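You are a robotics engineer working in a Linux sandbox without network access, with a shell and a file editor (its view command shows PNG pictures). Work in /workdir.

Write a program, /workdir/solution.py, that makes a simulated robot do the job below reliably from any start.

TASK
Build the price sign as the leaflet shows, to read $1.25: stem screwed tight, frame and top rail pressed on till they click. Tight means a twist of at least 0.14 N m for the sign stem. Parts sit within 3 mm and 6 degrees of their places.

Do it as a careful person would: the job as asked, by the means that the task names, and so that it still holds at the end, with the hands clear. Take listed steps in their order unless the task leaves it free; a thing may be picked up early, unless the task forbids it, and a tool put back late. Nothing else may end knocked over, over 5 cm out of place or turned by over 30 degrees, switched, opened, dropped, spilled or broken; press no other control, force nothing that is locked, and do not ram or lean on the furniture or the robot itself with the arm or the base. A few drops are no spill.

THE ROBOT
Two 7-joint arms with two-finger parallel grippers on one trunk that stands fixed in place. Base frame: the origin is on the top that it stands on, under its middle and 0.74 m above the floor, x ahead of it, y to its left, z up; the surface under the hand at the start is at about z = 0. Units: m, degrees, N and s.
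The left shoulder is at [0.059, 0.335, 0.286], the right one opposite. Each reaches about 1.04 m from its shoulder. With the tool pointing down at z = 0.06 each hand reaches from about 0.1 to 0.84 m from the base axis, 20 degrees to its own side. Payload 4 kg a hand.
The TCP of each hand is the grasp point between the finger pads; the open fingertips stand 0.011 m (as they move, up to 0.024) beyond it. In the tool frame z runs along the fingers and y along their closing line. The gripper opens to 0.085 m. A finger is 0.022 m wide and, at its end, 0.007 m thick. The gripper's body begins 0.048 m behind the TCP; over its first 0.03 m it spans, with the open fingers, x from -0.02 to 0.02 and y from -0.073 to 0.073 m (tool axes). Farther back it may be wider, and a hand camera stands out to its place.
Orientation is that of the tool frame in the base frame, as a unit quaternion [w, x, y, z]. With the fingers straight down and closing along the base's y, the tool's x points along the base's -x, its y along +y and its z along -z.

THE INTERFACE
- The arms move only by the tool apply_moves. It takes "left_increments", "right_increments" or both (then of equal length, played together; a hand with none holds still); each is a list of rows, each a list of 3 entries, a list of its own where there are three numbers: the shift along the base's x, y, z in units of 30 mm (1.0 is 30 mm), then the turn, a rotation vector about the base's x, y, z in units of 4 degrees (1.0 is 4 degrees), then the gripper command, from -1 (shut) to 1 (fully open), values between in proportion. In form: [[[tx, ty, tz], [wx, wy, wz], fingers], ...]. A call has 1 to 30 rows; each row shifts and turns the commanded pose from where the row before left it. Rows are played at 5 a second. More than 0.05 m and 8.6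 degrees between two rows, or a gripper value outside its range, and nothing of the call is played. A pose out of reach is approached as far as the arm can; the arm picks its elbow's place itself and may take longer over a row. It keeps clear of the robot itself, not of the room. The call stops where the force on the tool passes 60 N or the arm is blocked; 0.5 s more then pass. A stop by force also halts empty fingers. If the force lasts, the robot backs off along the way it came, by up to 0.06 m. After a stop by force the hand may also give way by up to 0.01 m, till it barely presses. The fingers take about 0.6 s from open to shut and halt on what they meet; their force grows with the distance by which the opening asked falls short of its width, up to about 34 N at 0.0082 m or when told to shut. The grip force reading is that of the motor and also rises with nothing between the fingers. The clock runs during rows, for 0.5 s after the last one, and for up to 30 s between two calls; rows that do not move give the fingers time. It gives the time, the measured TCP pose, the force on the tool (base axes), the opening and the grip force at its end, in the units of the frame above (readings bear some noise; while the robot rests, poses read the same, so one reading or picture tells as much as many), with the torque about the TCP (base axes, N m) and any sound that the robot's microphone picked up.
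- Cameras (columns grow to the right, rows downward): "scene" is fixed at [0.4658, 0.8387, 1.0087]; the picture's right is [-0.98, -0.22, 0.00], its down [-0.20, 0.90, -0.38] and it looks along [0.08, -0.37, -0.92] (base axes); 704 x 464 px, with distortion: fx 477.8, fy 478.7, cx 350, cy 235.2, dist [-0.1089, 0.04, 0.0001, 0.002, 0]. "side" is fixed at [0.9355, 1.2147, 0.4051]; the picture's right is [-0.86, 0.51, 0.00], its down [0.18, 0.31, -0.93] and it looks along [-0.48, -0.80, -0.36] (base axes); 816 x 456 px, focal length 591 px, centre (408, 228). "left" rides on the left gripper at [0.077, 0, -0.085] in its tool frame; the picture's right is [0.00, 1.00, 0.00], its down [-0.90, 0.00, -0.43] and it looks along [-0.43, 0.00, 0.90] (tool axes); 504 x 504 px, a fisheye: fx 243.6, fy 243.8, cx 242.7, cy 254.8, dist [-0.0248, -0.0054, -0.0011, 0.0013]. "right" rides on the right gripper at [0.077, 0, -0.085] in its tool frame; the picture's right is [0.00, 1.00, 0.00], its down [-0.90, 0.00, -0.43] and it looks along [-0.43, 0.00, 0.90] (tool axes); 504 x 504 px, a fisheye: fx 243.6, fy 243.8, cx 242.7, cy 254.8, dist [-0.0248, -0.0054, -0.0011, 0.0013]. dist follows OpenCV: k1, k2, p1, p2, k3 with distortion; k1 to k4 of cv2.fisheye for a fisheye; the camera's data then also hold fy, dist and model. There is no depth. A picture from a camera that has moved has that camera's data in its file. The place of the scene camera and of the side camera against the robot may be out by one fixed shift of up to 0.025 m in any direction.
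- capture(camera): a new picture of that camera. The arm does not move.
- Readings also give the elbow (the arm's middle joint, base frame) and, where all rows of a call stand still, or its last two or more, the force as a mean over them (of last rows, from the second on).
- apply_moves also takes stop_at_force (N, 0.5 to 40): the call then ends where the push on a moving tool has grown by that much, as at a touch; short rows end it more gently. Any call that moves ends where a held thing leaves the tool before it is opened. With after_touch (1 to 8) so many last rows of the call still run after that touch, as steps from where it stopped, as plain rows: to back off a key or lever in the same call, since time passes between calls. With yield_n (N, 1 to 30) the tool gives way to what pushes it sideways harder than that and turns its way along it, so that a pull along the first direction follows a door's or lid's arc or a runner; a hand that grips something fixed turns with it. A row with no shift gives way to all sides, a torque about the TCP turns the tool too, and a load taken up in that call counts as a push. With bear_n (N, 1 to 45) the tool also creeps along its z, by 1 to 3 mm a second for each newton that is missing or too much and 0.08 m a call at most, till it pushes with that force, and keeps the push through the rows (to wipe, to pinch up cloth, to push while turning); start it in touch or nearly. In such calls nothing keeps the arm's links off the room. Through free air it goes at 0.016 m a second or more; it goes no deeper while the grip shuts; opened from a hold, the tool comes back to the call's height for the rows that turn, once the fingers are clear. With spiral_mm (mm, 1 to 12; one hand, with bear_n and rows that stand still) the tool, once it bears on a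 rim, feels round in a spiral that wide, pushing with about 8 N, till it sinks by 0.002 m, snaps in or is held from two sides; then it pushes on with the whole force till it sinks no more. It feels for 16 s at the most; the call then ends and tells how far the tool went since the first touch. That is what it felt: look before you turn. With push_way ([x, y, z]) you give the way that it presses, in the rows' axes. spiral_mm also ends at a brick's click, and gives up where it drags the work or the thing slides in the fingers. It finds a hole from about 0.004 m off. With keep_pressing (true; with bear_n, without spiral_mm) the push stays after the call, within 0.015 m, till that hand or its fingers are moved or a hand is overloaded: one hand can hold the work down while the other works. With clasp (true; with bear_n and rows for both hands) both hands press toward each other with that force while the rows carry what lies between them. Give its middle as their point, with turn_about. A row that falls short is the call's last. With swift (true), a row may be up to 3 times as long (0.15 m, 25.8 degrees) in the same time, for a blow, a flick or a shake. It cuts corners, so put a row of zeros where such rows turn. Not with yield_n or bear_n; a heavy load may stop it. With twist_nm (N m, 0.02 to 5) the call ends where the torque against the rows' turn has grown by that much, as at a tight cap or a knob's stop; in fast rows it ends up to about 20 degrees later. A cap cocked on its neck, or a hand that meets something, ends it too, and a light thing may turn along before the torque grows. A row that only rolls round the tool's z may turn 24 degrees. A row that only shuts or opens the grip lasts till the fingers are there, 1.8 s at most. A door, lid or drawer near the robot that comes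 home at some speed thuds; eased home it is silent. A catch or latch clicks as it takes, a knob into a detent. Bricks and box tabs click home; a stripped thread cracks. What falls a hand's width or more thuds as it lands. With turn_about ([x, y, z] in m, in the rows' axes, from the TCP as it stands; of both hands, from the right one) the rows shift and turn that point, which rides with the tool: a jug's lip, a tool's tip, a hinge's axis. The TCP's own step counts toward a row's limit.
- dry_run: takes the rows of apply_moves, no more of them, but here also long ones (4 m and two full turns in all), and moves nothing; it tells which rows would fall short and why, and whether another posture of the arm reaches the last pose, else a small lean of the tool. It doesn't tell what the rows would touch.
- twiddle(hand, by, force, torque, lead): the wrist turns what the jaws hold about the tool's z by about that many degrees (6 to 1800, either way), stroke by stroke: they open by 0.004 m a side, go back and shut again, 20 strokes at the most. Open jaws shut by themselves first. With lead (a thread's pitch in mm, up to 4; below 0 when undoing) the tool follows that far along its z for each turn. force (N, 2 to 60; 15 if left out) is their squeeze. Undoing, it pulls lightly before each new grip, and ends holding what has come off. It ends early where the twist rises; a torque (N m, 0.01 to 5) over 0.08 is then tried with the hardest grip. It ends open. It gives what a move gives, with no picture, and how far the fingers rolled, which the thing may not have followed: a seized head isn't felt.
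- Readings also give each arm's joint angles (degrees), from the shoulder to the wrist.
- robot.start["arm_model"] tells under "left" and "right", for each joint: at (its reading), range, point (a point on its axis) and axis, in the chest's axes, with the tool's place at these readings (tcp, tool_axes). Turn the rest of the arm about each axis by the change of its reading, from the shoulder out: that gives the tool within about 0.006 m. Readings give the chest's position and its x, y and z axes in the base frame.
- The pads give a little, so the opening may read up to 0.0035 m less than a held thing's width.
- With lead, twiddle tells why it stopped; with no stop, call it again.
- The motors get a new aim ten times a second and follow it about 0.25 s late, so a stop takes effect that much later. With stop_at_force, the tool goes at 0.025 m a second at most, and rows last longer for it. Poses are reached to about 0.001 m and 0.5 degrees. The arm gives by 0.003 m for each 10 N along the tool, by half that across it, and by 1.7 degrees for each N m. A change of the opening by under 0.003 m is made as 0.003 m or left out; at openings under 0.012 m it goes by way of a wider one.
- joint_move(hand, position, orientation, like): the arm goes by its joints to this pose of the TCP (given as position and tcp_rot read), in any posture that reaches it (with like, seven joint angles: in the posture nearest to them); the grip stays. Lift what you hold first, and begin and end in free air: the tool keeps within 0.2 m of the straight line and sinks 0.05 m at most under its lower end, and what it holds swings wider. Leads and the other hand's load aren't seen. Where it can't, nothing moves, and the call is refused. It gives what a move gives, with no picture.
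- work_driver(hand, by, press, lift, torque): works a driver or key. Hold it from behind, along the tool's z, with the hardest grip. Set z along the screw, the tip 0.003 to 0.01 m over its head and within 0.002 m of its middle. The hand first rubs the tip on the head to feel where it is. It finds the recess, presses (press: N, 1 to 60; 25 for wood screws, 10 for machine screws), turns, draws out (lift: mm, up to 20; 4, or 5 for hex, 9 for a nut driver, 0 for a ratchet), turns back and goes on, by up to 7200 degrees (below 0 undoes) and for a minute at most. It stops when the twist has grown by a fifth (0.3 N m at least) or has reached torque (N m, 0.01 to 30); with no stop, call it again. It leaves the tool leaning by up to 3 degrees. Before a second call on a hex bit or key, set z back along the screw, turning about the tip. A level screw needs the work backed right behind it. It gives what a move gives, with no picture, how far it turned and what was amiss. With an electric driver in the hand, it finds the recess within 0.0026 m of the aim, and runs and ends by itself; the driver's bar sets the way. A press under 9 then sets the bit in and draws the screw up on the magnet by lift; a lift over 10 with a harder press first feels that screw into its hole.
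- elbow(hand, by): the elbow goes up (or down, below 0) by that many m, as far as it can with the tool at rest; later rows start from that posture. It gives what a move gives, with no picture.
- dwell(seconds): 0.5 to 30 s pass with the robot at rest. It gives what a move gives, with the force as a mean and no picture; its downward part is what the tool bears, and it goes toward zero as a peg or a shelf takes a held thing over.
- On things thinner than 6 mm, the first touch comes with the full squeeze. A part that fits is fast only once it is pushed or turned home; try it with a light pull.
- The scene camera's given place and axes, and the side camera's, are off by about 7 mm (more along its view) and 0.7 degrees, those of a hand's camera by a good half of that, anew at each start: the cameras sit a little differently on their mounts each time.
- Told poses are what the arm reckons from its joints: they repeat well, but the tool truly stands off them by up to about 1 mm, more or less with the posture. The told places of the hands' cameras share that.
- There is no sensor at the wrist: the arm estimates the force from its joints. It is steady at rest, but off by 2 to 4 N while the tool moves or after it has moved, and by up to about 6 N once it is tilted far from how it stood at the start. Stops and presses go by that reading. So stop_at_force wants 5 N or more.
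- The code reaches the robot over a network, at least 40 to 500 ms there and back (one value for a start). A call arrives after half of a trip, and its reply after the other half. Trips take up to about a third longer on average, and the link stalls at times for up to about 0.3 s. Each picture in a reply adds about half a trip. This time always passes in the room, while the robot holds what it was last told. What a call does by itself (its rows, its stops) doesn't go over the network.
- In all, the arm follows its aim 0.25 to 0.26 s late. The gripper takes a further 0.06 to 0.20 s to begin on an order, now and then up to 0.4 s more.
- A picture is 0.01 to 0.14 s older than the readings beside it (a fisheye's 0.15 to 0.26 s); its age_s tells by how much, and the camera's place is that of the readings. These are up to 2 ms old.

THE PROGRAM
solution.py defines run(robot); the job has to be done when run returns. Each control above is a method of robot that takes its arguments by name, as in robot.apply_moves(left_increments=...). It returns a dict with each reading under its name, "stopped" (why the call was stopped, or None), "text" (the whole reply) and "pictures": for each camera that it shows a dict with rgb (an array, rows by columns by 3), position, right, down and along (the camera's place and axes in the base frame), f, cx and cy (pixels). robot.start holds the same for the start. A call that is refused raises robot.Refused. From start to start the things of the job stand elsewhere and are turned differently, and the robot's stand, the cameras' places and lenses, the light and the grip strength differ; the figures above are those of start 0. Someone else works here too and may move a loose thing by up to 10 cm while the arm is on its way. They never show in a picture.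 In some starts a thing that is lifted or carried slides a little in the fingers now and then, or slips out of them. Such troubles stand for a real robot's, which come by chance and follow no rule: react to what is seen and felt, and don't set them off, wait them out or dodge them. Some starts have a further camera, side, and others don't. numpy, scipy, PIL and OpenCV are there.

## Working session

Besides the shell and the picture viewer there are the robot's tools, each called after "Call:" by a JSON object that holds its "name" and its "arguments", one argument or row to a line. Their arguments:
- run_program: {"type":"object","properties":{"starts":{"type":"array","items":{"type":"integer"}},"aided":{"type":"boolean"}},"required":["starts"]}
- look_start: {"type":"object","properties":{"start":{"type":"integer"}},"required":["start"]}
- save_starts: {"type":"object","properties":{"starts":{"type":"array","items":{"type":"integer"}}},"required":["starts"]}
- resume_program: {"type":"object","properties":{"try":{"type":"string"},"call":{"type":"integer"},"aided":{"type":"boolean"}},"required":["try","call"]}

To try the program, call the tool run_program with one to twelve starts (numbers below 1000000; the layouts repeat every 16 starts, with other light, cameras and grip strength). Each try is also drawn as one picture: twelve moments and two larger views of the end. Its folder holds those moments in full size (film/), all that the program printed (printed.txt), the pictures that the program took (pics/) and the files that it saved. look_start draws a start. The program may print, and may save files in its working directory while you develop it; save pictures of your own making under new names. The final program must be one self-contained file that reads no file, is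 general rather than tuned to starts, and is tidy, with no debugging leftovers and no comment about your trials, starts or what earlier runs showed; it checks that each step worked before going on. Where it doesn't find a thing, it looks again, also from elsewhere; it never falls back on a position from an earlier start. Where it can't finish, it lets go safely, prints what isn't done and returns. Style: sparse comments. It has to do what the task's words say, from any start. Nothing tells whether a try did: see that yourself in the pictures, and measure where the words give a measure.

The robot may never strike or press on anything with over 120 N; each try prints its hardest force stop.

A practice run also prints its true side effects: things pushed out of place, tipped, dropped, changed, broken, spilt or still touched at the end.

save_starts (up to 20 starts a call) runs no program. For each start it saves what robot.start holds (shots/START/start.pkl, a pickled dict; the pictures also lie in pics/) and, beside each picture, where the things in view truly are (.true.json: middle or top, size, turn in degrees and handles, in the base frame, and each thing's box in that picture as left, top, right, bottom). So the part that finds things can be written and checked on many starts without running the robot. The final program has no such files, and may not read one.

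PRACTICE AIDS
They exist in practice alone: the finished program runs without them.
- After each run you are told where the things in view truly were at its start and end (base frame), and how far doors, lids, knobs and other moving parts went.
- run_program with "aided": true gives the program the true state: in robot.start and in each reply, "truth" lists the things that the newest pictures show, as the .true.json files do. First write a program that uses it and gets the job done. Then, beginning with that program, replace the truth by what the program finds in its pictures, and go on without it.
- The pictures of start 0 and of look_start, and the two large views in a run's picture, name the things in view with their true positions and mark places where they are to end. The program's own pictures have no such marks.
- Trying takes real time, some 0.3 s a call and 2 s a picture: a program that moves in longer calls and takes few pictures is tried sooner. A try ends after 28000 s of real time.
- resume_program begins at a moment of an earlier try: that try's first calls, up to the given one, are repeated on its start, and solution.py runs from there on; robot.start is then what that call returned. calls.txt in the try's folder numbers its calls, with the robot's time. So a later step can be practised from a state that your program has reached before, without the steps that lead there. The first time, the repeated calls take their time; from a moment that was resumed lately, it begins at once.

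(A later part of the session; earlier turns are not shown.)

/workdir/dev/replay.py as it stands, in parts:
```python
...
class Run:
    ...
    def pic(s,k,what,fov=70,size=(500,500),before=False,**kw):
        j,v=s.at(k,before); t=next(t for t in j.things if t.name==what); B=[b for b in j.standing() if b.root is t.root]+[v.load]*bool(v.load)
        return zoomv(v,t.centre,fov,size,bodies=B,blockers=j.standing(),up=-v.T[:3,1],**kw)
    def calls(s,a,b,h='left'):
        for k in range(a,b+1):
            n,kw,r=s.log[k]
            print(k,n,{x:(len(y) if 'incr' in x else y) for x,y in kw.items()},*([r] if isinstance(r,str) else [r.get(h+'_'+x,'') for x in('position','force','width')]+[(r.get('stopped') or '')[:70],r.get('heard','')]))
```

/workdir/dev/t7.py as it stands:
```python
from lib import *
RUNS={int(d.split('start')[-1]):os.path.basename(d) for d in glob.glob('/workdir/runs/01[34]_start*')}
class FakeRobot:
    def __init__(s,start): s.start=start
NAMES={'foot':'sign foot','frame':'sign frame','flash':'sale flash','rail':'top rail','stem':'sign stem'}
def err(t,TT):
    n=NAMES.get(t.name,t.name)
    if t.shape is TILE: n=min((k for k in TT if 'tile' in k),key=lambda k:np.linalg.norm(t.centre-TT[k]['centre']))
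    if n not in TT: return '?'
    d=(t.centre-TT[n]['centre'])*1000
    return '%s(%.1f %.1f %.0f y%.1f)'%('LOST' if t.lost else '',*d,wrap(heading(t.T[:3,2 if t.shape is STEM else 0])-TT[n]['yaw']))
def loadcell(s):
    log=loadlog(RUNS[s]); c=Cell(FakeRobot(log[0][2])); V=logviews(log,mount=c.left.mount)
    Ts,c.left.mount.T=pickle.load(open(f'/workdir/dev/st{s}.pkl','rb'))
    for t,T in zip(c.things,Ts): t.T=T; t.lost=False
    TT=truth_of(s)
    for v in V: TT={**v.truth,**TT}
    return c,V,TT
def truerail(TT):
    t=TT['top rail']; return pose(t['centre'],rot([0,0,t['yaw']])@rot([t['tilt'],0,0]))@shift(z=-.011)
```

```bash
cd /workdir && cat dev/rec.py dev/replay.py dev/lib.py dev/mock.py dev/build.py dev/t17.py; cat runs/017_start1/notes.txt | head -120
```

```text
NAMES = {'foot': 'sign foot', 'frame': 'sign frame', 'flash': 'sale flash', 'rail': 'top rail', 'stem': 'sign stem', 'tile $': 'dollar tile',
         'tile 1.': 'numeral one tile', 'tile 2': 'numeral two tile', 'tile 5': 'numeral five tile', 'tile 7': 'numeral seven tile', 'tile 9': 'numeral nine tile'}
LOG, TRUTH, STATES = [], {}, {}
def note(what, thing, *values):
    t = TRUTH.get(NAMES.get(thing.name, thing.name)); e = ''
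    if t and what not in ('candidate', 'twiddle', 'twist', 'aim', 'felt', 'spiralled', 'press', 'touch', 'grip'):
        e = ' ERR %.1f %.1f %.1f y%.1f' % (*(thing.centre - t['centre']) * 1000, (heading(thing.T[:3, 2 if thing.shape is STEM else 0]) - t['yaw'] + 90) % 180 - 90)
    line = '#%d %s %s: %s%s' % (len(LOG) - 1, what, thing.name, ' '.join('%.2f' % v if isinstance(v, float) else str(v) for v in values), e)
    open('notes.txt', 'a').write(line + '\n')

_run, _init = run, Cell.__init__
def _remember(self, robot):
    global JOB
    JOB = self; _init(self, robot)
Cell.__init__ = _remember
def snapshot():
    ix = lambda t: JOB.things.index(t) if t else None
    return dict(things=[{**{k: v for k, v in vars(t).items() if k not in ('shape', 'kind', 'seat', 'origin')}, 'seat': ix(t.seat)} for t in JOB.things],
                hands=[dict(mount=h.mount.T, gain=h.mount.gain, aim=h.aim, opening=h.opening, tare=h.tare, hold=h.hold, load=ix(h.load), grip=vars(h.grip) if h.grip else None) for h in JOB.hands],
                job={k: (v.copy() if isinstance(v, (set, list)) else v) for k, v in vars(JOB).items() if k in ('surveys', 'done')})
def restore(job, s):
    for t, d in zip(job.things, s['things']):
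        vars(t).update(d); t.seat = None if d['seat'] is None else job.things[d['seat']]
    for h, d in zip(job.hands, s['hands']):
        h.mount.T, h.mount.gain, h.aim, h.opening, h.tare, h.hold = d['mount'], d['gain'], d['aim'], d['opening'], d['tare'], d['hold']
        h.load = None if d['load'] is None else job.things[d['load']]; h.grip = Grip(**d['grip']) if d['grip'] else None
    vars(job).update(s['job'])
def run(robot):
    import pickle, traceback, time
    def slim(r):
        if 'truth' in r and r['pictures']: TRUTH.clear(); TRUTH.update({t['name']: t for t in r['truth']})
        return {**r, "pictures": {c: {k: v for k, v in p.items() if k != "rgb"} for c, p in r["pictures"].items()}}
    class Proxy:
        start, Refused = robot.start, robot.Refused
        def __getattr__(self, name):
            def f(**kw):
                STATES[len(LOG) - 1] = snapshot()
                try:
                    r = getattr(robot, name)(**kw)
                except robot.Refused as e:
                    LOG.append((name, kw, str(e))); raise
                LOG.append((name, kw, slim(r))); return r
            return f
    LOG.append(("start", {}, slim(robot.start)))
    t0 = time.time()
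    try:
        _run(Proxy())
    except Exception:
        print(traceback.format_exc()[-900:])
    finally:
        STATES[len(LOG) - 1] = snapshot()
        pickle.dump(LOG, open("log.pkl", "wb")); pickle.dump(STATES, open("states.pkl", "wb"))
        print("REAL %.0f s, CPU %.0f s, SIM %.0f s" % (time.time() - t0, time.process_time(), JOB.reply['t']))
from t7 import *
import lib
exec(open('/workdir/dev/rec.py').read().split('def snapshot')[1].split('def run(robot)')[0].join(['def snapshot','']))
class Run:
    def __init__(s,run):
        s.log=loadlog(run); s.states=pickle.load(open(glob.glob(f'/workdir/runs/{run}')[0]+'/states.pkl','rb'))
    def at(s,k,before=False):
        """job as it stood after it had digested call k (or before the call), and that call's view"""
        j=Assembly(FakeRobot(s.log[0][2])); restore(j,s.states[k-before])
        for n,kw,r in s.log[:k+1]:
            if isinstance(r,dict): j.reply.update(r)
        r=s.log[k][2]; v=None
        for h in j.hands:
            if isinstance(r,dict) and h.name in r['pictures']:
                v=View(r['pictures'][h.name],h.width,h.mount); v.truth={t['name']:t for t in r.get('truth',[])}
                if h.load: v.load=Body(h.load.shape,v.tool@h.hold)
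        return j,v
    def pic(s,k,what,fov=70,size=(500,500),before=False,**kw):
        j,v=s.at(k,before); t=next(t for t in j.things if t.name==what); B=[b for b in j.standing() if b.root is t.root]+[v.load]*bool(v.load)
        return zoomv(v,t.centre,fov,size,bodies=B,blockers=j.standing(),up=-v.T[:3,1],**kw)
    def calls(s,a,b,h='left'):
        for k in range(a,b+1):
            n,kw,r=s.log[k]
            print(k,n,{x:(len(y) if 'incr' in x else y) for x,y in kw.items()},*([r] if isinstance(r,str) else [r.get(h+'_'+x,'') for x in('position','force','width')]+[(r.get('stopped') or '')[:70],r.get('heard','')]))
import sys, glob, pickle, json, os, time
sys.path.insert(0,'/workdir/dev')
for _f in sorted(glob.glob('/workdir/src/*.py')): exec(compile(open(_f).read(),_f,'exec'))
from mont import montage
def note(what,thing,*v): print('  ',what,thing.name,*['%.2f'%x if isinstance(x,float) else x for x in v])
np.set_printoptions(linewidth=200,precision=2,suppress=True)
def gam(im,g): return (255*(np.clip(im,0,255)/255.)**g).astype(np.uint8)
def zoomv(view,target,fov,size=(700,500),g=0.7,bodies=(),blockers=(),wire=False,up=None,img=None):
    eye=view.T[:3,3]; a=unit(np.array(target)-eye)
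    up=view.T[:3,1] if up is None and abs(a[2])>0.97 else (UP if up is None else up)
    r=unit(np.cross(a,up)); d=np.cross(a,r)
    f=size[0]/2/np.tan(np.radians(fov/2)); u,v=np.meshgrid(np.arange(size[0])-size[0]/2,np.arange(size[1])-size[1]/2)
    m=view.project(eye+a+u[...,None]/f*r+v[...,None]/f*d).astype(np.float32)
    im=gam(cv2.remap(view.rgb if img is None else img,m[...,0],m[...,1],cv2.INTER_CUBIC),g)[...,::-1].copy()
    def px(P): q=P-eye; return np.c_[q@r,q@d]/(q@a)[:,None]*f+np.array(size)/2
    for b in bodies:
        if wire:
            s=b.shape; P=apply(b.T,s.points); far=np.linalg.norm(P-eye,axis=1)
            k=((s.side_a*s.side_b).sum(1)<0.85)&(b.entry(eye,unit(P-eye),-0.15*MM)>far-1.2*MM)
            for p in px(P[k]): cv2.circle(im,(int(p[0]*16),int(p[1]*16)),8,(255,255,0),-1,cv2.LINE_AA,4)
        pts,col,uv,n=outline(b,view,[*bodies,*blockers])
        if len(pts)==0: continue
        off,cl=find_edges(view,col,uv,n,2)
        for p,o,c in zip(px(apply(b.T,pts)),off,cl):
            cv2.circle(im,(int(p[0]*16),int(p[1]*16)),10,(0,255,0) if abs(o)<0.6 and c>.25 else ((255,0,255) if c<=.25 else (0,0,255)),-1,cv2.LINE_AA,4)
    return im
def orthov(view,T,xr,yr,s=5,g=0.6,grid=10):
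    xs=np.arange(xr[0],xr[1],1/s); ys=np.arange(yr[1],yr[0],-1/s); u,v=np.meshgrid(xs,ys)
    m=view.project(apply(T,np.stack([u,v,0*u],-1)*MM)).astype(np.float32)
    im=gam(cv2.remap(view.rgb,m[...,0],m[...,1],cv2.INTER_CUBIC),g)[...,::-1].copy()
    for x in range(int(np.ceil(xr[0]/grid))*grid,int(xr[1]),grid):
        for y in range(int(np.ceil(yr[0]/grid))*grid,int(yr[1]),grid):
            cv2.circle(im,(int((x-xr[0])*s),int((yr[1]-y)*s)),1,(255,255,0),-1)
        cv2.putText(im,str(x),(int((x-xr[0])*s)-8,im.shape[0]-3),0,0.35,(255,0,255),1)
    for y in range(int(np.ceil(yr[0]/grid))*grid,int(yr[1]),grid):
        cv2.putText(im,str(y),(0,int((yr[1]-y)*s)+4),0,0.35,(255,0,255),1)
    return im
def truth_of(s):
    T={}
    for f in glob.glob(f'/workdir/shots/{s}/pics/*.true.json'):
        for t in json.load(open(f))['things']: T[t['name']]=t
    return T
def stand(t,z): return pose([*t['centre'][:2],z],rot([0,0,t['yaw']]))
def loadviews(run,cam='left',mount=None):
    m=mount or Mount()
    return [View(s['pic'],s['rd'][cam+'_width'],m) for s in pickle.load(open(f'/workdir/runs/{run}/shots.pkl','rb')) if s['cam']==cam]
def fitdims(build,P,bodyviews,frees,blockers=(),others=(),views=None,iters=5,reaches=(4,3,2,2,2,2,2,2),sig=2.):
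    """GN on shape parameters; correspondences follow the perturbed shape by nearest sample"""
    from scipy.spatial import cKDTree
    keys=list(P); P0=dict(P)
    for it in range(iters):
        sh=build(P)
        for b,_ in bodyviews: b.shape=sh
        for b,vs in bodyviews: 
            fr=[f for f in frees if f.owners[0] is b]
            if fr: fit([b],vs,fr,blockers,(reaches[it],))
        shp=[build({**P,k:P[k]+0.05}) for k in keys]
        rows=[];res=[];W=[]
        for b,vs in bodyviews:
            for v in vs:
                pts,col,uv,n=outline(b,v,blockers)
                if len(pts)<4: continue
                off,cl=find_edges(v,col,uv,n,reaches[it])
                idx=cKDTree(sh.points).query(pts)[1]; J=[]
                for s2 in shp:
                    d,j=cKDTree(s2.points).query(pts,k=4); al=np.abs((s2.along[j]*sh.along[idx][:,None]).sum(2))>0.98
                    j=j[np.arange(len(j)),al.argmax(1)]; D=s2.points[j]-pts; D-=sh.along[idx]*(D*sh.along[idx]).sum(1)[:,None]
                    D[np.linalg.norm(D,axis=1)>0.2e-3]=0
                    J.append(((v.project(apply(b.T,pts+D))-uv)*n).sum(1)/0.05)
                rows.append(np.array(J).T); res.append(off); W.append(cl/(1+(off/(reaches[it]/2))**2)**2)
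        J=np.vstack(rows); r=np.concatenate(res); w=np.concatenate(W)
        H=J.T@(J*w[:,None])+np.eye(len(keys))/sig**2
        st=np.linalg.solve(H,J.T@(w*r)-np.array([P[k]-P0[k] for k in keys])/sig**2)
        for k,s in zip(keys,st): P[k]+=s
    print({k:(round(P[k],2),round(float(s),2)) for k,s in zip(keys,np.sqrt(np.diag(np.linalg.inv(H))))},'rms',np.sqrt((w*r*r).sum()/w.sum()))
    for b,_ in bodyviews: b.shape=build(P)
    return P
def loadlog(run):
    d=glob.glob(f'/workdir/runs/{run}')[0]; log=pickle.load(open(d+'/log.pkl','rb'))
    files={c:sorted(glob.glob(f'{d}/pics/*_{c}.png')) for c in ('left','right','scene','side')}
    k=dict.fromkeys(files,0)
    for name,kw,r in log:
        if isinstance(r,dict):
            for c,p in r['pictures'].items():
                p['rgb']=cv2.imread(files[c][k[c]])[...,::-1].copy(); k[c]+=1
    return log
def logviews(log,cam='left',mount=None):
    m=mount or Mount(); w=None; out=[]
    for name,kw,r in log:
        if isinstance(r,dict):
            w=r.get(cam+'_width',w)
            if cam in r['pictures']: out.append(View(r['pictures'][cam],w,m)); out[-1].truth={t['name']:t for t in r.get('truth',[])}
    return out
"""Kinematic stand-in for the robot: checks program logic and planning, not physics."""
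from t7 import *
import lib, traceback
RGB={'black':(35,35,37),'steel':(190,190,195),'shiny':(200,200,200),'white':(205,205,205),'wood':(200,170,120),'tile':(215,175,20),'orange':(215,105,25),'green':(45,125,65),None:(150,120,80)}
LABEL={'dollar':'$','one':'1.','two':'2','five':'5','seven':'7','nine':'9'}
class Mock:
    class Refused(Exception): pass
    def __init__(s,k,events=(),seed=0):
        s.start=pickle.load(open(f'/workdir/shots/{k}/start.pkl','rb')); T=truth_of(k); s.B={}; s.events=list(events); s.rng=np.random.default_rng(seed); s.n=0; s.t=0; s.pics=0
        for n,sh,z in (('sign foot',FOOT,0),('sign frame',FRAME,.005),('numeral block',NUMERAL_BLOCK,0)): s.B[n.replace('sign ','')]=Body(sh,stand(T[n],z))
        s.B['fitting block']=Body(FITTING_BLOCK,s.B['frame'].T@inv(FRAME_IN_BLOCK)); s.B['flash']=Body(FLASH,s.B['fitting block'].T@FLASH_IN_BLOCK)
        for n in T:
            if n.endswith('tile'): s.B['tile '+LABEL[n.split()[-2]]]=Body(TILE,stand(T[n],.005))
        s.B['rail']=Body(RAIL,truerail(T)); t=T['sign stem']; s.B['stem']=Body(STEM,pose(t['centre'],axes(direction(t['yaw']),direction(t['yaw']+90)))@shift(z=-.036))
        t=T.get('leaflet',{'centre':[.78,.28],'yaw':-135}); s.B['leaflet']=Body(LEAFLET,stand(t,0)@shift(y=-LEAFLET.centre[1]))
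        s.T={h:pose(s.start[h+'_position'],Rotation.from_quat(np.roll(s.start[h+'_tcp_rot'],-1)).as_matrix()) for h in('left','right')}
        s.w={h:.0852 for h in s.T}; s.held={h:None for h in s.T}; s.hold={}; s.lift=0; s.bumps=set()
    def state(s,**k):
        r={'t':s.t,'stopped':None,'pictures':{},**k}
        for h,T in s.T.items(): r.update({h+'_position':T[:3,3],h+'_tcp_rot':np.roll(Rotation.from_matrix(T[:3,:3]).as_quat(),1),h+'_width':s.w[h],h+'_force':[0,0,0],h+'_moment':[0,0,k.get('mz',0)]})
        return r
    def home(s,n):
        B=s.B; b=B[n]; F=B['frame'].T
        if n=='stem': return [B['foot'].T@STEM_ON_STUD]
        if n=='frame': return [B['foot'].T@shift(z=.004)@FRAME_HOME,B['fitting block'].T@FRAME_IN_BLOCK]
        if n=='rail': return [F@shift(z=.004)@RAIL_HOME]
        if n=='flash': return [B['rail'].T@FLASH_HOME,B['fitting block'].T@FLASH_IN_BLOCK]
        return [F@h for h in TILE_HOMES]+[B['numeral block'].T@h for h in BLOCK_SLOTS]
    def over(s,n):
        b=s.B[n]
        for H in s.home(n):
            for T in flipped(b.shape,b.T,[Y]*(b.shape is TILE)):
                if np.linalg.norm((T-H)[:2,3])<.003 and T[2,2]>.995 and -.02<T[2,3]-H[2,3]<.045: return T[2,3]-H[2,3]
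    def drop(s,n,how=None):
        b=s.B[n]; z=s.over(n)
        if z is not None and how is None: b.T=moved(b.T,-UP*max(z,0)); return
        kind={TILE:TILE_KIND,STEM:STEM_KIND,FRAME:FRAME_KIND,RAIL:RAIL_KIND,FLASH:FLASH_KIND}[b.shape]; c=b.centre; x0=b.T[:3,0]
        if how is None and b.heights[0]<.004: b.T=moved(b.T,-UP*b.heights[0]); return
        for k in range(3000):
            yaw=heading(x0)+s.rng.normal()*25 if n=='frame' else s.rng.uniform(0,360)
            T=turn(z=yaw)@kind.rests[s.rng.integers(len(kind.rests))]; T=flipped(b.shape,T,kind.flips if n not in('frame','stem') else [])[s.rng.integers(1+len(kind.flips)*(n not in('frame','stem')))]
            b.T=moved(T,(c+s.rng.normal(size=3)*(.02+k*1e-4)-apply(T,b.shape.centre))*(1,1,0)+UP*.0195*(how=='block'))
            if all(b.clearance(o)>.0002 for o in s.B.values() if o is not b) and apply(inv(BENCH),b.centre)[1]<.11 and (how!='block' or min(s.B[m].distance(b.centre[None]) for m in('numeral block','fitting block'))<.004): break
        print('  MOCK dropped',n,b.centre,b.T[2,:3])
    def step(s,h,T,guard=False):
        n=s.held[h]; stop=False
        if n:
            b=s.B[n]; z0=b.T[2,3]; b.T=T@s.hold[h]; z=s.over(n); z=b.heights[0] if z is None else z
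            if z<0 and guard: T=moved(T,-UP*z); b.T=T@s.hold[h]; stop=True
            if b.T[2,3]>z0+1e-4: s.lift+=b.T[2,3]-z0
        s.T[h]=T; g=gripper(T,max(s.w[h],0))
        for m,o in s.B.items():
            if m!=n and g.clearance(o)<-.0015 and m not in s.held.values():
                if guard and s.w[h]<.001: stop=True
                elif (h,m) not in s.bumps: s.bumps.add((h,m)); print('  MOCK BUMP',h,m,s.n)
        for e in s.events:
            if e[0]=='slip' and n==e[1] and s.lift>e[2] and list(s.held.values()).count(n)==1:
                s.events.remove(e); s.held[h]=None; s.w[h]=0; s.drop(n,e[3]); return 'the held thing left the tool'
            if e[0]=='move' and h=='left' and np.linalg.norm(s.B[e[1]].centre-T[:3,3])<e[2] and s.pics>5:
                s.events.remove(e); G=[s.B[e[1]]]+[o for m,o in s.B.items() if m not in s.held.values() and m!=e[1] and s.B[e[1]].shape in(FOOT,NUMERAL_BLOCK,FITTING_BLOCK) and s.B[e[1]].distance(o.centre[None]*(1,1,0)+UP*.005)<0]; T0=[o.T for o in G]
                for _ in range(500):
                    D=pose(G[0].centre*(1,1,0)+direction(s.rng.uniform(0,360))*s.rng.uniform(.03,.1),rot(UP*s.rng.normal()*10))@pose(-G[0].centre*(1,1,0))
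                    for o,t in zip(G,T0): o.T=D@t
                    if all(a.clearance(o)>.005 for a in G for o in s.B.values() if o not in G) and apply(inv(BENCH),G[0].centre)[1]<.1: break
                    for o,t in zip(G,T0): o.T=t
                print('  MOCK moved',e[1],(G[0].T-T0[0])[:2,3]); break
        return 'touch' if stop else None
    def grip(s,h,w):
        if s.held[h] and w>s.w[h]:
            n=s.held[h]; s.held[h]=None
            if n not in s.held.values(): s.drop(n)
        if not s.held[h]:
            if w<s.w[h]-1e-3:
                for n,b in s.B.items():
                    P=apply(s.T[h],np.array([(x,y,z) for x in(-.009,0,.009) for y in np.arange(-s.w[h]/2,s.w[h]/2,.0005) for z in np.linspace(-.008,fingertip(s.w[h]),16)]))
                    q=apply(inv(b.T),P); inside=np.min([so.distance(q) for so in b.shape.solids],0)<0
                    if inside.any():
                        y=apply(inv(s.T[h]),P[inside])[:,1]
                        if np.ptp(y)>w:
                            if n not in s.held.values(): b.T=moved(b.T,-s.T[h][:3,1]*(y.max()+y.min())/2); s.lift=0
                            s.held[h]=n; s.hold[h]=inv(s.T[h])@b.T; s.w[h]=np.ptp(y)+.0005; return
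            s.w[h]=w
    def apply_moves(s,left_increments=None,right_increments=None,stop_at_force=None,bear_n=None,**k):
        s.n+=1; h='left' if left_increments else 'right'; stopped=None; extra={}
        for d,w,g in left_increments or right_increments:
            assert np.linalg.norm(d)*.03<=.05 and np.linalg.norm(w)*4<=8.6,(d,w)
            s.grip(h,(g+1)/2*.085); s.t+=.2; T=s.T[h]
            stopped=s.step(h,pose(T[:3,3]+np.array(d)*.03,rot(np.array(w)*4)@T[:3,:3]),bool(stop_at_force))
            if stopped: break
        if bear_n and bear_n>15:
            n=s.held[h] or 'rail'; H=s.B['foot'].T@FRAME_HOME if n=='frame' else s.B['frame'].T@RAIL_HOME; z=s.B[n].T[2,3]-H[2,3]
            if .001<z<.008: s.B[n].T=moved(s.B[n].T,-UP*z); s.T[h]=moved(s.T[h],-UP*z); extra['heard']='snap'
        if bear_n==10: extra['mz']=.33
        s.t+=.7; return s.state(stopped=stopped,**extra)
    def twiddle(s,hand,**k):
        s.n+=1; b=s.B['stem']; z=b.T[2,3]-.02; b.T=moved(b.T,-UP*min(z,.0025)); s.T[hand]=moved(s.T[hand],-UP*min(z,.0025)); s.w[hand]=.036; s.t+=50
        return s.state(stopped='the twist at the wrist rose' if z<.0026 else None,**{'fingers rolled':min(z,.0025)*288000})
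    def elbow(s,**k): s.n+=1; return s.state()
    def dwell(s,**k): s.n+=1; return s.state()
    def capture(s,camera):
        s.n+=1; s.pics+=1; C=s.T[camera]@CAMERA; p={**s.start['pictures'][camera],'position':C[:3,3],'right':C[:3,0],'down':C[:3,1],'along':C[:3,2],'rgb':np.zeros((504,504,3),np.uint8)}
        v=View(p,.05,Mount()); uv=np.indices((504,504))[::-1].reshape(2,-1).T+s.rng.uniform(-.4,.4,(504*504,2)); rays=v.rays(uv); eye=C[:3,3]
        t=np.where(rays[:,2]<-.01,-eye[2]/np.minimum(rays[:,2],-.01),9); q=apply(inv(BENCH),eye+rays*t[:,None]); im=np.where(((q[:,1]<.14)&(q[:,1]>-.46))[:,None],BENCH_RGB,(190,175,150))
        for n,b in [*s.B.items()]+[(h,gripper(s.T[h],s.w[h],h!=camera)) for h in s.T]:
            o=apply(inv(b.T),eye); r=rays@b.T[:3,:3]; c=b.shape.centre-o; near=np.flatnonzero(c@c-(r@c)**2<b.shape.radius**2); r=r[near]
            for so in b.shape.solids:
                e=so.entry(o,r); k=np.flatnonzero((e<t[near])&(e>.03))
                if not len(k): continue
                P=o+r[k]*e[k,None]; N=so.planes[(P@so.planes[:,:3].T+so.planes[:,3]).argmax(1),:3]; col=np.tile(np.array(RGB['black' if n in s.T else so.colour],float),(len(k),1)); P=P/MM
                if b.shape is TILE:
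                    if n[-1]=='$': col[:]=(175,25,25)
                    i,j=np.round((60-P[:,2])/3).astype(int),np.round((P[:,0]+15)/2.5).astype(int); ink=np.pad(GLYPHS[n[5:]],9)[i+9,j+9]/2*(N[:,1]<-.9)
                    col+=ink[:,None]*(np.array((220,220,220) if n[-1]=='$' else (25,25,25))-col)
                if b.shape is RAIL:
                    x=-P[:,0]*N[:,1]; ink=(np.abs(N[:,1])>.9)*(np.abs(x)<67)*(np.abs(P[:,2]-11)<6.5)*(np.abs(x[:,None]-RAIL_GAPS).min(1)>2.3)*.7; col+=ink[:,None]*(220-col)
                im[near[k]]=col*(.8+.2*(N@b.T[2,:3]))[:,None]; t[near[k]]=e[k]
        p['rgb']=np.clip(cv2.GaussianBlur(im.reshape(504,504,3),(0,0),.7)+s.rng.normal(size=(504,504,3))*2,0,255).astype(np.uint8); s.last=p['rgb']
        return {'pictures':{camera:p},'stopped':None}
    def verdict(s):
        B=s.B; F=B['frame'].T; bad=[n for n,H in [('stem',B['foot'].T@STEM_HOME),('frame',B['foot'].T@FRAME_HOME),('rail',F@RAIL_HOME),('flash',B['rail'].T@FLASH_HOME)] if gap(B[n].T,H)[0]>.003 or B[n].T[2,2]<.99]
        return bad+[l for l,h in zip(PRICE,TILE_HOMES) if gap(B['tile '+l].T,F@h)[0]>.003 or gap(B['tile '+l].T,F@h)[1]>6]
if __name__=='__main__':
    verbose='-v' in sys.argv
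    for a in [a for a in sys.argv[1:] if a!='-v']:
        k,*ev=a.split(','); ev=[e.split(':') for e in ev]; seed=int(k.split('.')[1]) if '.' in k else 0; k=int(k.split('.')[0])
        m=Mock(k,[(e[0],e[1].replace('_',' '),float(e[2]),(e+['flat'])[3]) for e in ev],seed); t0=time.process_time(); L=[]
        lib.note=lambda what,th,*v: L.append('#%d %s %s '%(m.n,what,th.name)+' '.join('%.2f'%x if isinstance(x,float) else str(x) for x in v))
        print('==',a,flush=True)
        try: run(m)
        except Exception: print(''.join(traceback.format_exc().splitlines(True)[-7:])[-600:],*L[-4:],sep='\n')
        open(f'/tmp/mock_{a}.txt','w').write('\n'.join(L))
        print('   BAD' if m.verdict() else '   OK',m.verdict(),'calls',m.n,'pics',m.pics,'sim %.0f cpu %.0f'%(m.t,time.process_time()-t0),flush=True)
import sys, glob, re
dev = 'final' not in sys.argv
extra = [a for a in sys.argv[1:] if a.endswith('.py')]
s = ''.join(open(f).read() for f in sorted(glob.glob('/workdir/src/*.py')))
if dev: s += ''.join('\n\n'+open(f).read() for f in extra) + open('/workdir/dev/rec.py').read()
else: s = ''.join(l for l in s.splitlines(True) if not l.rstrip().endswith('#DEV'))
compile(s, 'solution.py', 'exec'); open('/workdir/solution.py', 'w').write(s); print(len(s.splitlines()), 'lines')
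from mock import *
def jobfrom(k):
    m=Mock(k); j=Assembly(m); j.right.aim=j.right.waiting
    for t in j.things:
        t.lost=False
        if t.name in m.B: t.T=m.B[t.name].T
    for t,n in zip(j.tiles,[n for n in m.B if n.startswith('tile')]): t.T=m.B[n].T; t.name=n; t.label=n[5:]
    return m,j
if __name__=='__main__':
    m,j=jobfrom(1); st=j.stem; c=st.centre
    T=turn(z=heading(st.T[:3,2])-90)@st.kind.rests[0]; st.T=moved(T,c-apply(T,STEM.centre)); print(st.T)
    homes = [(turn(z=a) @ STEM_ON_STUD, 0) for a in range(0, 360, 15)]
    for g in st.kind.grips[:6]:
        P=st.T@g.T; print(P[:3,2],j.left.posture(P)[0],j.reach(j.left,P),j.crowding(j.left,P,g.opening,st),j.placing(st,g,j.foot,homes)[0])
#11 candidate leaflet: False 0.34 0.93
#11 candidate leaflet: False 0.31 0.58
#11 candidate leaflet: False 0.30 0.42
#11 located leaflet: 0.97
#11 candidate foot: False 0.69 1.59
#11 candidate foot: False 0.68 1.59
#11 candidate foot: False 0.68 1.59
#11 located foot: 1.62 ERR -2.2 -0.4 -0.8 y19.4
#11 candidate fitting block: False 0.63 0.95
#11 candidate fitting block: False 0.63 1.38
#11 candidate fitting block: False 0.59 1.34
#11 candidate fitting block: False 0.59 0.91
#11 candidate fitting block: False 0.58 0.90
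#11 candidate fitting block: False 0.58 1.34
#11 located fitting block: 1.42
#11 candidate numeral block: False 0.41 1.28
#11 candidate numeral block: False 0.41 1.28
#11 candidate numeral block: False 0.30 0.81
#11 candidate numeral block: False 0.30 0.81
#11 candidate numeral block: False 0.29 0.81
#11 candidate numeral block: False 0.29 0.81
#11 located numeral block: 1.32 ERR -2.1 1.1 -0.5 y-0.4
#11 candidate rail: False 0.64 1.24
#11 candidate rail: False 0.64 1.24
#11 candidate rail: False 0.60 1.14
#11 candidate rail: False 0.60 1.14
#11 candidate rail: False 0.60 1.20
#11 candidate rail: False 0.60 1.19
#11 located rail: 1.27 ERR -0.1 0.2 3.0 y-1.3
#11 candidate stem: False 0.70 1.03
#11 candidate stem: False 0.70 1.02
#11 candidate stem: False 0.57 0.78
#11 candidate stem: False 0.57 0.90
#11 candidate stem: False 0.54 0.85
#11 candidate stem: False 0.54 0.83
#11 located stem: 1.07 ERR 2.1 -0.8 0.0 y1.0
#13 follow numeral block: 0.94 0.41 1.61 0.00 0.00 0.00 -0.11 ERR -1.4 -0.2 -0.5 y-0.5
#13 read tile: 1. 0.92 0.48 0.41
#13 read tile: 2 0.94 0.57 0.51
#13 read tile: 7 0.94 0.62 0.60
#13 read tile: $ 0.96 0.15 0.00
#13 read tile: 5 0.95 0.72 0.44
#13 read tile: 9 0.94 0.69 0.58
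#17 attitude stem: 0.71 0.47 0.16 0.20 ERR -1.2 6.6 24.0 y-88.8
#17 follow stem: 0.78 0.12 0.00 0.27 0.00 -0.13 0.00 ERR -1.2 -0.1 0.0 y0.7
#20 follow stem: 0.64 0.01 0.00 0.84 0.00 -0.03 0.00 ERR -1.0 0.7 0.0 y0.7
#23 grip stem: 24.00 0.28 -0.21 0.57 -0.03 0.16 0.12
#27 hold stem: 0.63 -0.59 0.76 -0.20 0.32 0.42 1.98 ERR -1.5 0.1 0.8 y80.0
#40 attitude stem: 0.58 0.40 0.11 0.05 ERR -12.2 1.0 24.0 y-0.1
#40 follow stem: 0.71 0.17 0.00 -0.95 0.00 -0.57 0.00 ERR -0.1 0.3 0.0 y90.0
#43 follow stem: 0.85 -0.54 0.00 -0.59 0.00 -0.48 0.00 ERR -0.6 -0.6 0.0 y-89.6
#46 grip stem: 23.20 -0.34 0.07 0.17 0.00 0.05 -0.11
#51 hold stem: 0.18 0.69 0.70 0.18 1.42 1.19 2.77 ERR -0.7 -0.5 0.9 y-79.1
#51 follow foot: 0.71 -0.01 -3.97 0.00 0.00 0.00 0.12 ERR 1.0 -2.8 -0.8 y19.6
#53 hold stem: 0.10 -1.40 -3.13 -0.60 1.59 1.43 2.85 ERR -1.0 0.0 0.7 y-58.8
#53 follow foot: 0.44 -0.99 0.17 0.00 0.00 0.00 -0.23 ERR 0.2 -3.4 -0.8 y19.4
#54 aim stem: -0.42 0.39 -0.91 -0.15 0.10 0.12
#55 felt stem: 9.41
#56 spiralled stem: 2.41
#61 follow foot: 0.69 0.61 0.47 0.00 0.00 0.00 -0.16 ERR 1.2 -2.6 -0.8 y19.3
#61 adjust stem: 0.31 -0.12 -0.00 1.36 -0.00 0.47 0.00 ERR 1.1 -2.7 -0.1 y75.3
#64 follow foot: 0.75 0.48 3.77 0.00 0.00 0.00 -0.19 ERR -1.3 0.2 -0.8 y19.1
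#67 twiddle stem: None 720.00
#68 twiddle stem: the twist at the wrist rose to the torque asked for 682.00
#69 twiddle stem: the twist at the wrist rose to the torque asked for 2.00
#74 twist stem: 0.50
#77 snags frame: 0 ERR -1.8 -0.6 -0.0 y0.3
#79 follow fitting block: 0.91 -0.24 1.40 0.00 0.00 0.00 -0.17 ERR -0.9 -0.9 -0.5 y0.1
#79 adjust frame: 0.93 -0.01 0.03 0.00 -0.06 0.00 0.07 ERR -0.8 -1.7 -0.0 y0.2
#82 follow fitting block: 0.75 -0.76 -1.32 0.00 0.00 0.00 0.07 ERR -1.0 0.6 -0.5 y0.2
#85 grip frame: 12.00 -0.37 -0.15 -0.87 -0.16 -0.04 -0.04
#89 hold frame: 0.68 -0.12 0.58 -0.33 0.47 1.43 1.21 ERR -0.9 -0.2 0.6 y-0.0
#89 follow foot: 0.91 1.40 -0.57 0.00 0.00 0.00 0.02 ERR -0.9 0.9 -0.8 y20.1
#91 hold frame: 0.69 0.31 0.31 -0.39 0.56 1.46 1.24 ERR -0.5 0.7 -0.5 y-0.0
#91 follow foot: 0.83 -0.67 -0.13 0.00 0.00 0.00 0.02 ERR -1.3 0.3 -0.8 y20.1
#92 aim frame: -0.20 -0.52 -0.79 0.23 0.04 0.10
#94 felt frame: 1.95
#96 press frame: snap 143.40
#102 follow numeral block: 0.96 0.13 0.38 0.00 0.00 0.00 0.00 ERR -1.3 -0.5 -0.5 y-0.5
#102 adjust tile $: 0.93 0.07 0.03 0.00 0.06 -0.00 -0.00 ERR -1.3 -1.0 -0.0 y-0.5
#102 read tile $: $ 0.96 0.17 0.00 ERR -1.3 -1.0 -0.0 y-0.5
#105 follow numeral block: 0.91 -0.53 -0.92 0.00 0.00 0.00 0.08 ERR -1.4 0.5 -0.5 y-0.4
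#108 grip tile $: 4.00 -0.13 -0.15 0.39 -0.09 0.07 -0.05
#112 hold tile $: 0.89 0.75 -0.03 -0.72 1.37 1.29 1.23 ERR -1.4 -0.7 -0.4 y-0.1
#112 follow foot: 0.60 -3.51 2.01 0.00 0.00 0.00 0.40 ERR -2.1 1.0 -0.8 y19.5
#116 hold tile $: 0.94 1.66 -0.35 1.07 1.61 2.60 2.88 ERR -8.2 -6.8 -3.6 y0.1
#116 follow foot: 0.54 0.15 -1.61 0.00 0.00 0.00 -1.14 ERR -2.8 -1.9 -6.8 y19.4
#117 aim tile $: 0.13 0.03 0.02 -0.13 -0.02 -0.27
#118 felt tile $: 48.62
#119 spiralled tile $: 32.02
#124 hold tile $: 0.90 2.67 2.16 1.51 1.46 1.80 2.86 ERR -7.2 -4.9 -3.3 y-0.7
#124 follow foot: 0.53 1.16 0.68 0.00 0.00 0.00 1.25 ERR -2.5 -0.6 -5.8 y19.6
#125 aim tile $: -1.28 -0.17 1.50 -0.05 -0.47 0.11
#126 felt tile $: 47.76
#127 spiralled tile $: 39.58
#128 TROUBLE foot: the tile $ does not go in ERR -2.5 -0.6 -5.8 y19.6
#139 candidate leaflet: False 0.36 0.77
#139 candidate leaflet: False 0.32 0.40
#139 candidate leaflet: False 0.31 0.51
#139 located leaflet: 0.81
#141 hold tile $: 0.97 3.94 2.00 7.84 1.48 2.26 1.83 ERR -3.5 -2.2 -2.4 y-0.2
#141 follow foot: 0.62 -0.18 1.09 -0.00 0.00 0.00 -0.35 ERR -1.9 1.2 -0.8 y19.4
#145 hold tile $: 0.84 0.63 -0.74 0.94 1.63 2.55 2.80 ERR -2.4 -1.5 -8.4 y-0.7
#145 follow foot: 0.48 -0.27 -0.78 0.00 0.00 0.00 0.74 ERR -2.5 -0.5 -3.8 y19.2
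#146 aim tile $: 1.07 0.72 -0.72 -0.01 0.24 0.36
#147 felt tile $: 36.69
#149 spiralled tile $: 27.61
#153 hold tile $: 0.95 0.71 -0.91 0.84 1.65 2.36 2.85 ERR -2.0 -0.6 -8.5 y-1.0
#153 follow foot: 0.57 1.65 -0.98 0.00 0.00 0.00 0.83 ERR -2.7 0.2 -2.8 y19.0
#156 aim tile $: 0.59 -0.61 -0.23 0.15 -0.00 -0.00
#157 felt tile $: 38.43
#158 spiralled tile $: 28.43
#161 TROUBLE foot: the tile $ does not go in ERR -2.7 0.2 -2.8 y19.0
#171 TROUBLE foot: the left arm has no free way ERR -1.2 0.4 -0.8 y19.4
#180 TROUBLE foot: the left arm did not reach its aim ERR -1.2 0.4 -0.8 y19.4
#189 TROUBLE foot: the left arm did not reach its aim ERR -1.2 0.4 -0.8 y19.4
```

View /workdir/start0/pics/000_scene.png

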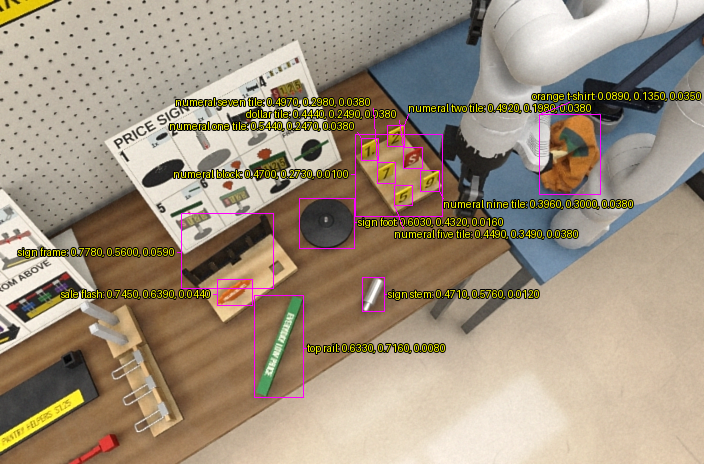

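```bash
cd /workdir/dev && cat > t18.py <<'E'
from replay import *
r=Run('017_start1')
r.calls(92,120)
r.calls(161,192)
ims=[r.pic(112,'frame',70,(700,500)),r.pic(116,'frame',90,(700,500))]
cv2.imwrite('/tmp/a.png',np.hstack(ims))
E
OMP_NUM_THREADS=1 python t18.py; ls ../runs/017_start1 ../runs/017_start1/film
```

```text
92 apply_moves {'left_increments': 2} [0.609, 0.4233, 0.1646] [0.8, -1.4, -0.6] 0.012  
93 apply_moves {'left_increments': 6, 'stop_at_force': 8} [0.6104, 0.4231, 0.1446] [-1.2, -2.0, 5.2] 0.012  
94 apply_moves {'left_increments': 1} [0.6103, 0.423, 0.1449] [-0.3, -1.7, 0.5] 0.012  
95 apply_moves {'left_increments': 6, 'bear_n': 28, 'push_way': [0, 0, -1]} [0.6103, 0.4232, 0.1434] [-9.8, -4.4, 27.1] 0.012  snap
96 apply_moves {'left_increments': 3} [0.607, 0.4207, 0.1437] [5.3, 1.6, -4.1] 0.012  
97 apply_moves {'left_increments': 1} [0.6078, 0.4213, 0.1432] [0.8, -1.3, -0.2] 0.0212  
98 apply_moves {'left_increments': 5} [0.5957, 0.4094, 0.1715] [-0.2, -0.4, -0.5] 0.0212  
99 apply_moves {'left_increments': 2} [0.6009, 0.4141, 0.1703] [-0.7, -1.3, 0.7] 0.0212  
100 apply_moves {'left_increments': 4} [0.5917, 0.4053, 0.1971] [0.5, -1.7, -1.3] 0.0212  
101 apply_moves {'left_increments': 27} [0.4012, 0.3515, 0.1669] [1.1, -0.3, -0.5] 0.0212  
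102 capture {'camera': 'left'}     
103 apply_moves {'left_increments': 1} [0.4012, 0.3515, 0.1671] [1.1, -0.3, -0.5] 0.0212  
104 apply_moves {'left_increments': 20} [0.3983, 0.3063, 0.1471] [-0.2, 0.2, -0.8] 0.0212  
105 capture {'camera': 'left'}     
106 apply_moves {'left_increments': 2} [0.3973, 0.3076, 0.1365] [0.8, -1.7, 0.0] 0.0212  
107 apply_moves {'left_increments': 14, 'stop_at_force': 10} [0.3973, 0.3072, 0.0769] [0.1, -1.4, -0.3] 0.0212  
108 apply_moves {'left_increments': 1} [0.3974, 0.3071, 0.077] [0.3, -1.7, -0.2] 0.004  
109 apply_moves {'left_increments': 7} [0.3976, 0.3069, 0.0973] [-0.2, -1.7, -2.1] 0.004  
110 apply_moves {'left_increments': 5} [0.3972, 0.3073, 0.1417] [1.6, -0.8, -0.4] 0.004  
111 apply_moves {'left_increments': 20} [0.666, 0.4804, 0.2686] [-1.1, -1.6, -1.6] 0.004  
112 capture {'camera': 'left'}     
113 apply_moves {'left_increments': 5} [0.6633, 0.4786, 0.2407] [-0.3, -1.3, 16.2] 0.004  
114 apply_moves {'left_increments': 2} [0.659, 0.4773, 0.2199] [-0.4, -1.7, 4.5] 0.004  
115 apply_moves {'left_increments': 2} [0.6602, 0.4768, 0.2231] [-2.4, -3.9, -0.8] 0.004  
116 capture {'camera': 'left'}     
117 apply_moves {'left_increments': 2} [0.6624, 0.4751, 0.2234] [-2.3, -3.1, -0.5] 0.004  
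118 apply_moves {'left_increments': 12, 'stop_at_force': 8} [0.6637, 0.4754, 0.222] [-2.1, -3.1, 2.9] 0.004 stopped in row 3 (left hand): the force on the tool changed by as much 
119 apply_moves {'left_increments': 6, 'bear_n': 8, 'push_way': [0, 0, -1], 'spiral_mm': 3} [0.6567, 0.4689, 0.2045] [-3.3, -2.9, 1.7] 0.004 stopped in row 6 (left hand): it sank and bears again, or is held from 
120 apply_moves {'left_increments': 6} [0.656, 0.4693, 0.2249] [-1.5, -4.5, 0.1] 0.004  
161 apply_moves {'left_increments': 2} [0.6559, 0.4711, 0.2315] [0.3, -0.3, 3.4] 0.004  
162 apply_moves {'left_increments': 17} [0.2793, 0.3436, 0.3514] [1.2, -0.9, -1.5] 0.004  
163 capture {'camera': 'left'}     
164 apply_moves {'left_increments': 11} [0.3997, 0.3189, 0.3631] [-0.2, -1.2, -1.0] 0.004  
165 capture {'camera': 'left'}     
166 apply_moves {'left_increments': 14} [0.627, 0.5331, 0.3197] [0.2, -0.8, -0.6] 0.004  
167 capture {'camera': 'left'}     
168 apply_moves {'left_increments': 10} [0.6061, 0.7397, 0.2629] [-0.1, -0.5, -0.1] 0.004  
169 capture {'camera': 'left'}     
170 apply_moves {'left_increments': 12} [0.3604, 0.6083, 0.2825] [0.1, -0.4, -0.6] 0.004  
171 capture {'camera': 'left'}     
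172 apply_moves {'left_increments': 13} [0.2716, 0.3299, 0.3484] [0.6, -1.3, 0.7] 0.004  
173 capture {'camera': 'left'}     
174 apply_moves {'left_increments': 11} [0.4557, 0.3174, 0.3448] [-0.5, -1.3, 0.3] 0.004  
175 capture {'camera': 'left'}     
176 apply_moves {'left_increments': 14} [0.6628, 0.5625, 0.3559] [-0.2, -1.4, -0.8] 0.004  
177 capture {'camera': 'left'}     
178 apply_moves {'left_increments': 9} [0.6289, 0.6062, 0.3374] [0.1, -0.4, 0.7] 0.004  
179 apply_moves {'left_increments': 7} [0.6276, 0.6066, 0.3374] [-0.5, -0.9, 0.4] 0.004  
180 apply_moves {'left_increments': 7} [0.6275, 0.6067, 0.3372] [-0.6, -0.9, 0.5] 0.004  
181 apply_moves {'left_increments': 19} [0.2417, 0.3602, 0.3337] [2.5, -0.5, -1.6] 0.004  
182 capture {'camera': 'left'}     
183 apply_moves {'left_increments': 10} [0.4534, 0.3331, 0.349] [-0.8, -0.4, 0.4] 0.004  
184 capture {'camera': 'left'}     
185 apply_moves {'left_increments': 14} [0.6628, 0.5625, 0.3558] [-0.3, -2.8, -0.1] 0.004  
186 capture {'camera': 'left'}     
187 apply_moves {'left_increments': 9} [0.6276, 0.606, 0.3372] [0.4, -1.2, 1.4] 0.004  
188 apply_moves {'left_increments': 7} [0.6258, 0.6063, 0.3363] [-1.0, -0.8, 0.9] 0.004  
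189 apply_moves {'left_increments': 7} [0.626, 0.6065, 0.3358] [-0.9, -0.8, 0.8] 0.004  
190 apply_moves {'left_increments': 12} [0.6267, 0.6069, 0.3351] [-1.2, -0.7, 0.7] 0.004  
191 apply_moves {'left_increments': 12} [0.6286, 0.6089, 0.3244] [-0.1, -1.2, 0.2] 0.004  
192 apply_moves {'left_increments': 12} [0.6322, 0.6128, 0.3073] [1.2, -1.2, -0.7] 0.004  
../runs/017_start1:
calls.txt
film
film.png
log.pkl
notes.txt
pics
printed.txt
solution.py
states.pkl

../runs/017_start1/film:
00_0s.png
01_19s.png
02_57s.png
03_68s.png
04_93s.png
05_111s.png
06_147s.png
07_282s.png
08_337s.png
09_380s.png
10_456s.png
11_506s.png
```

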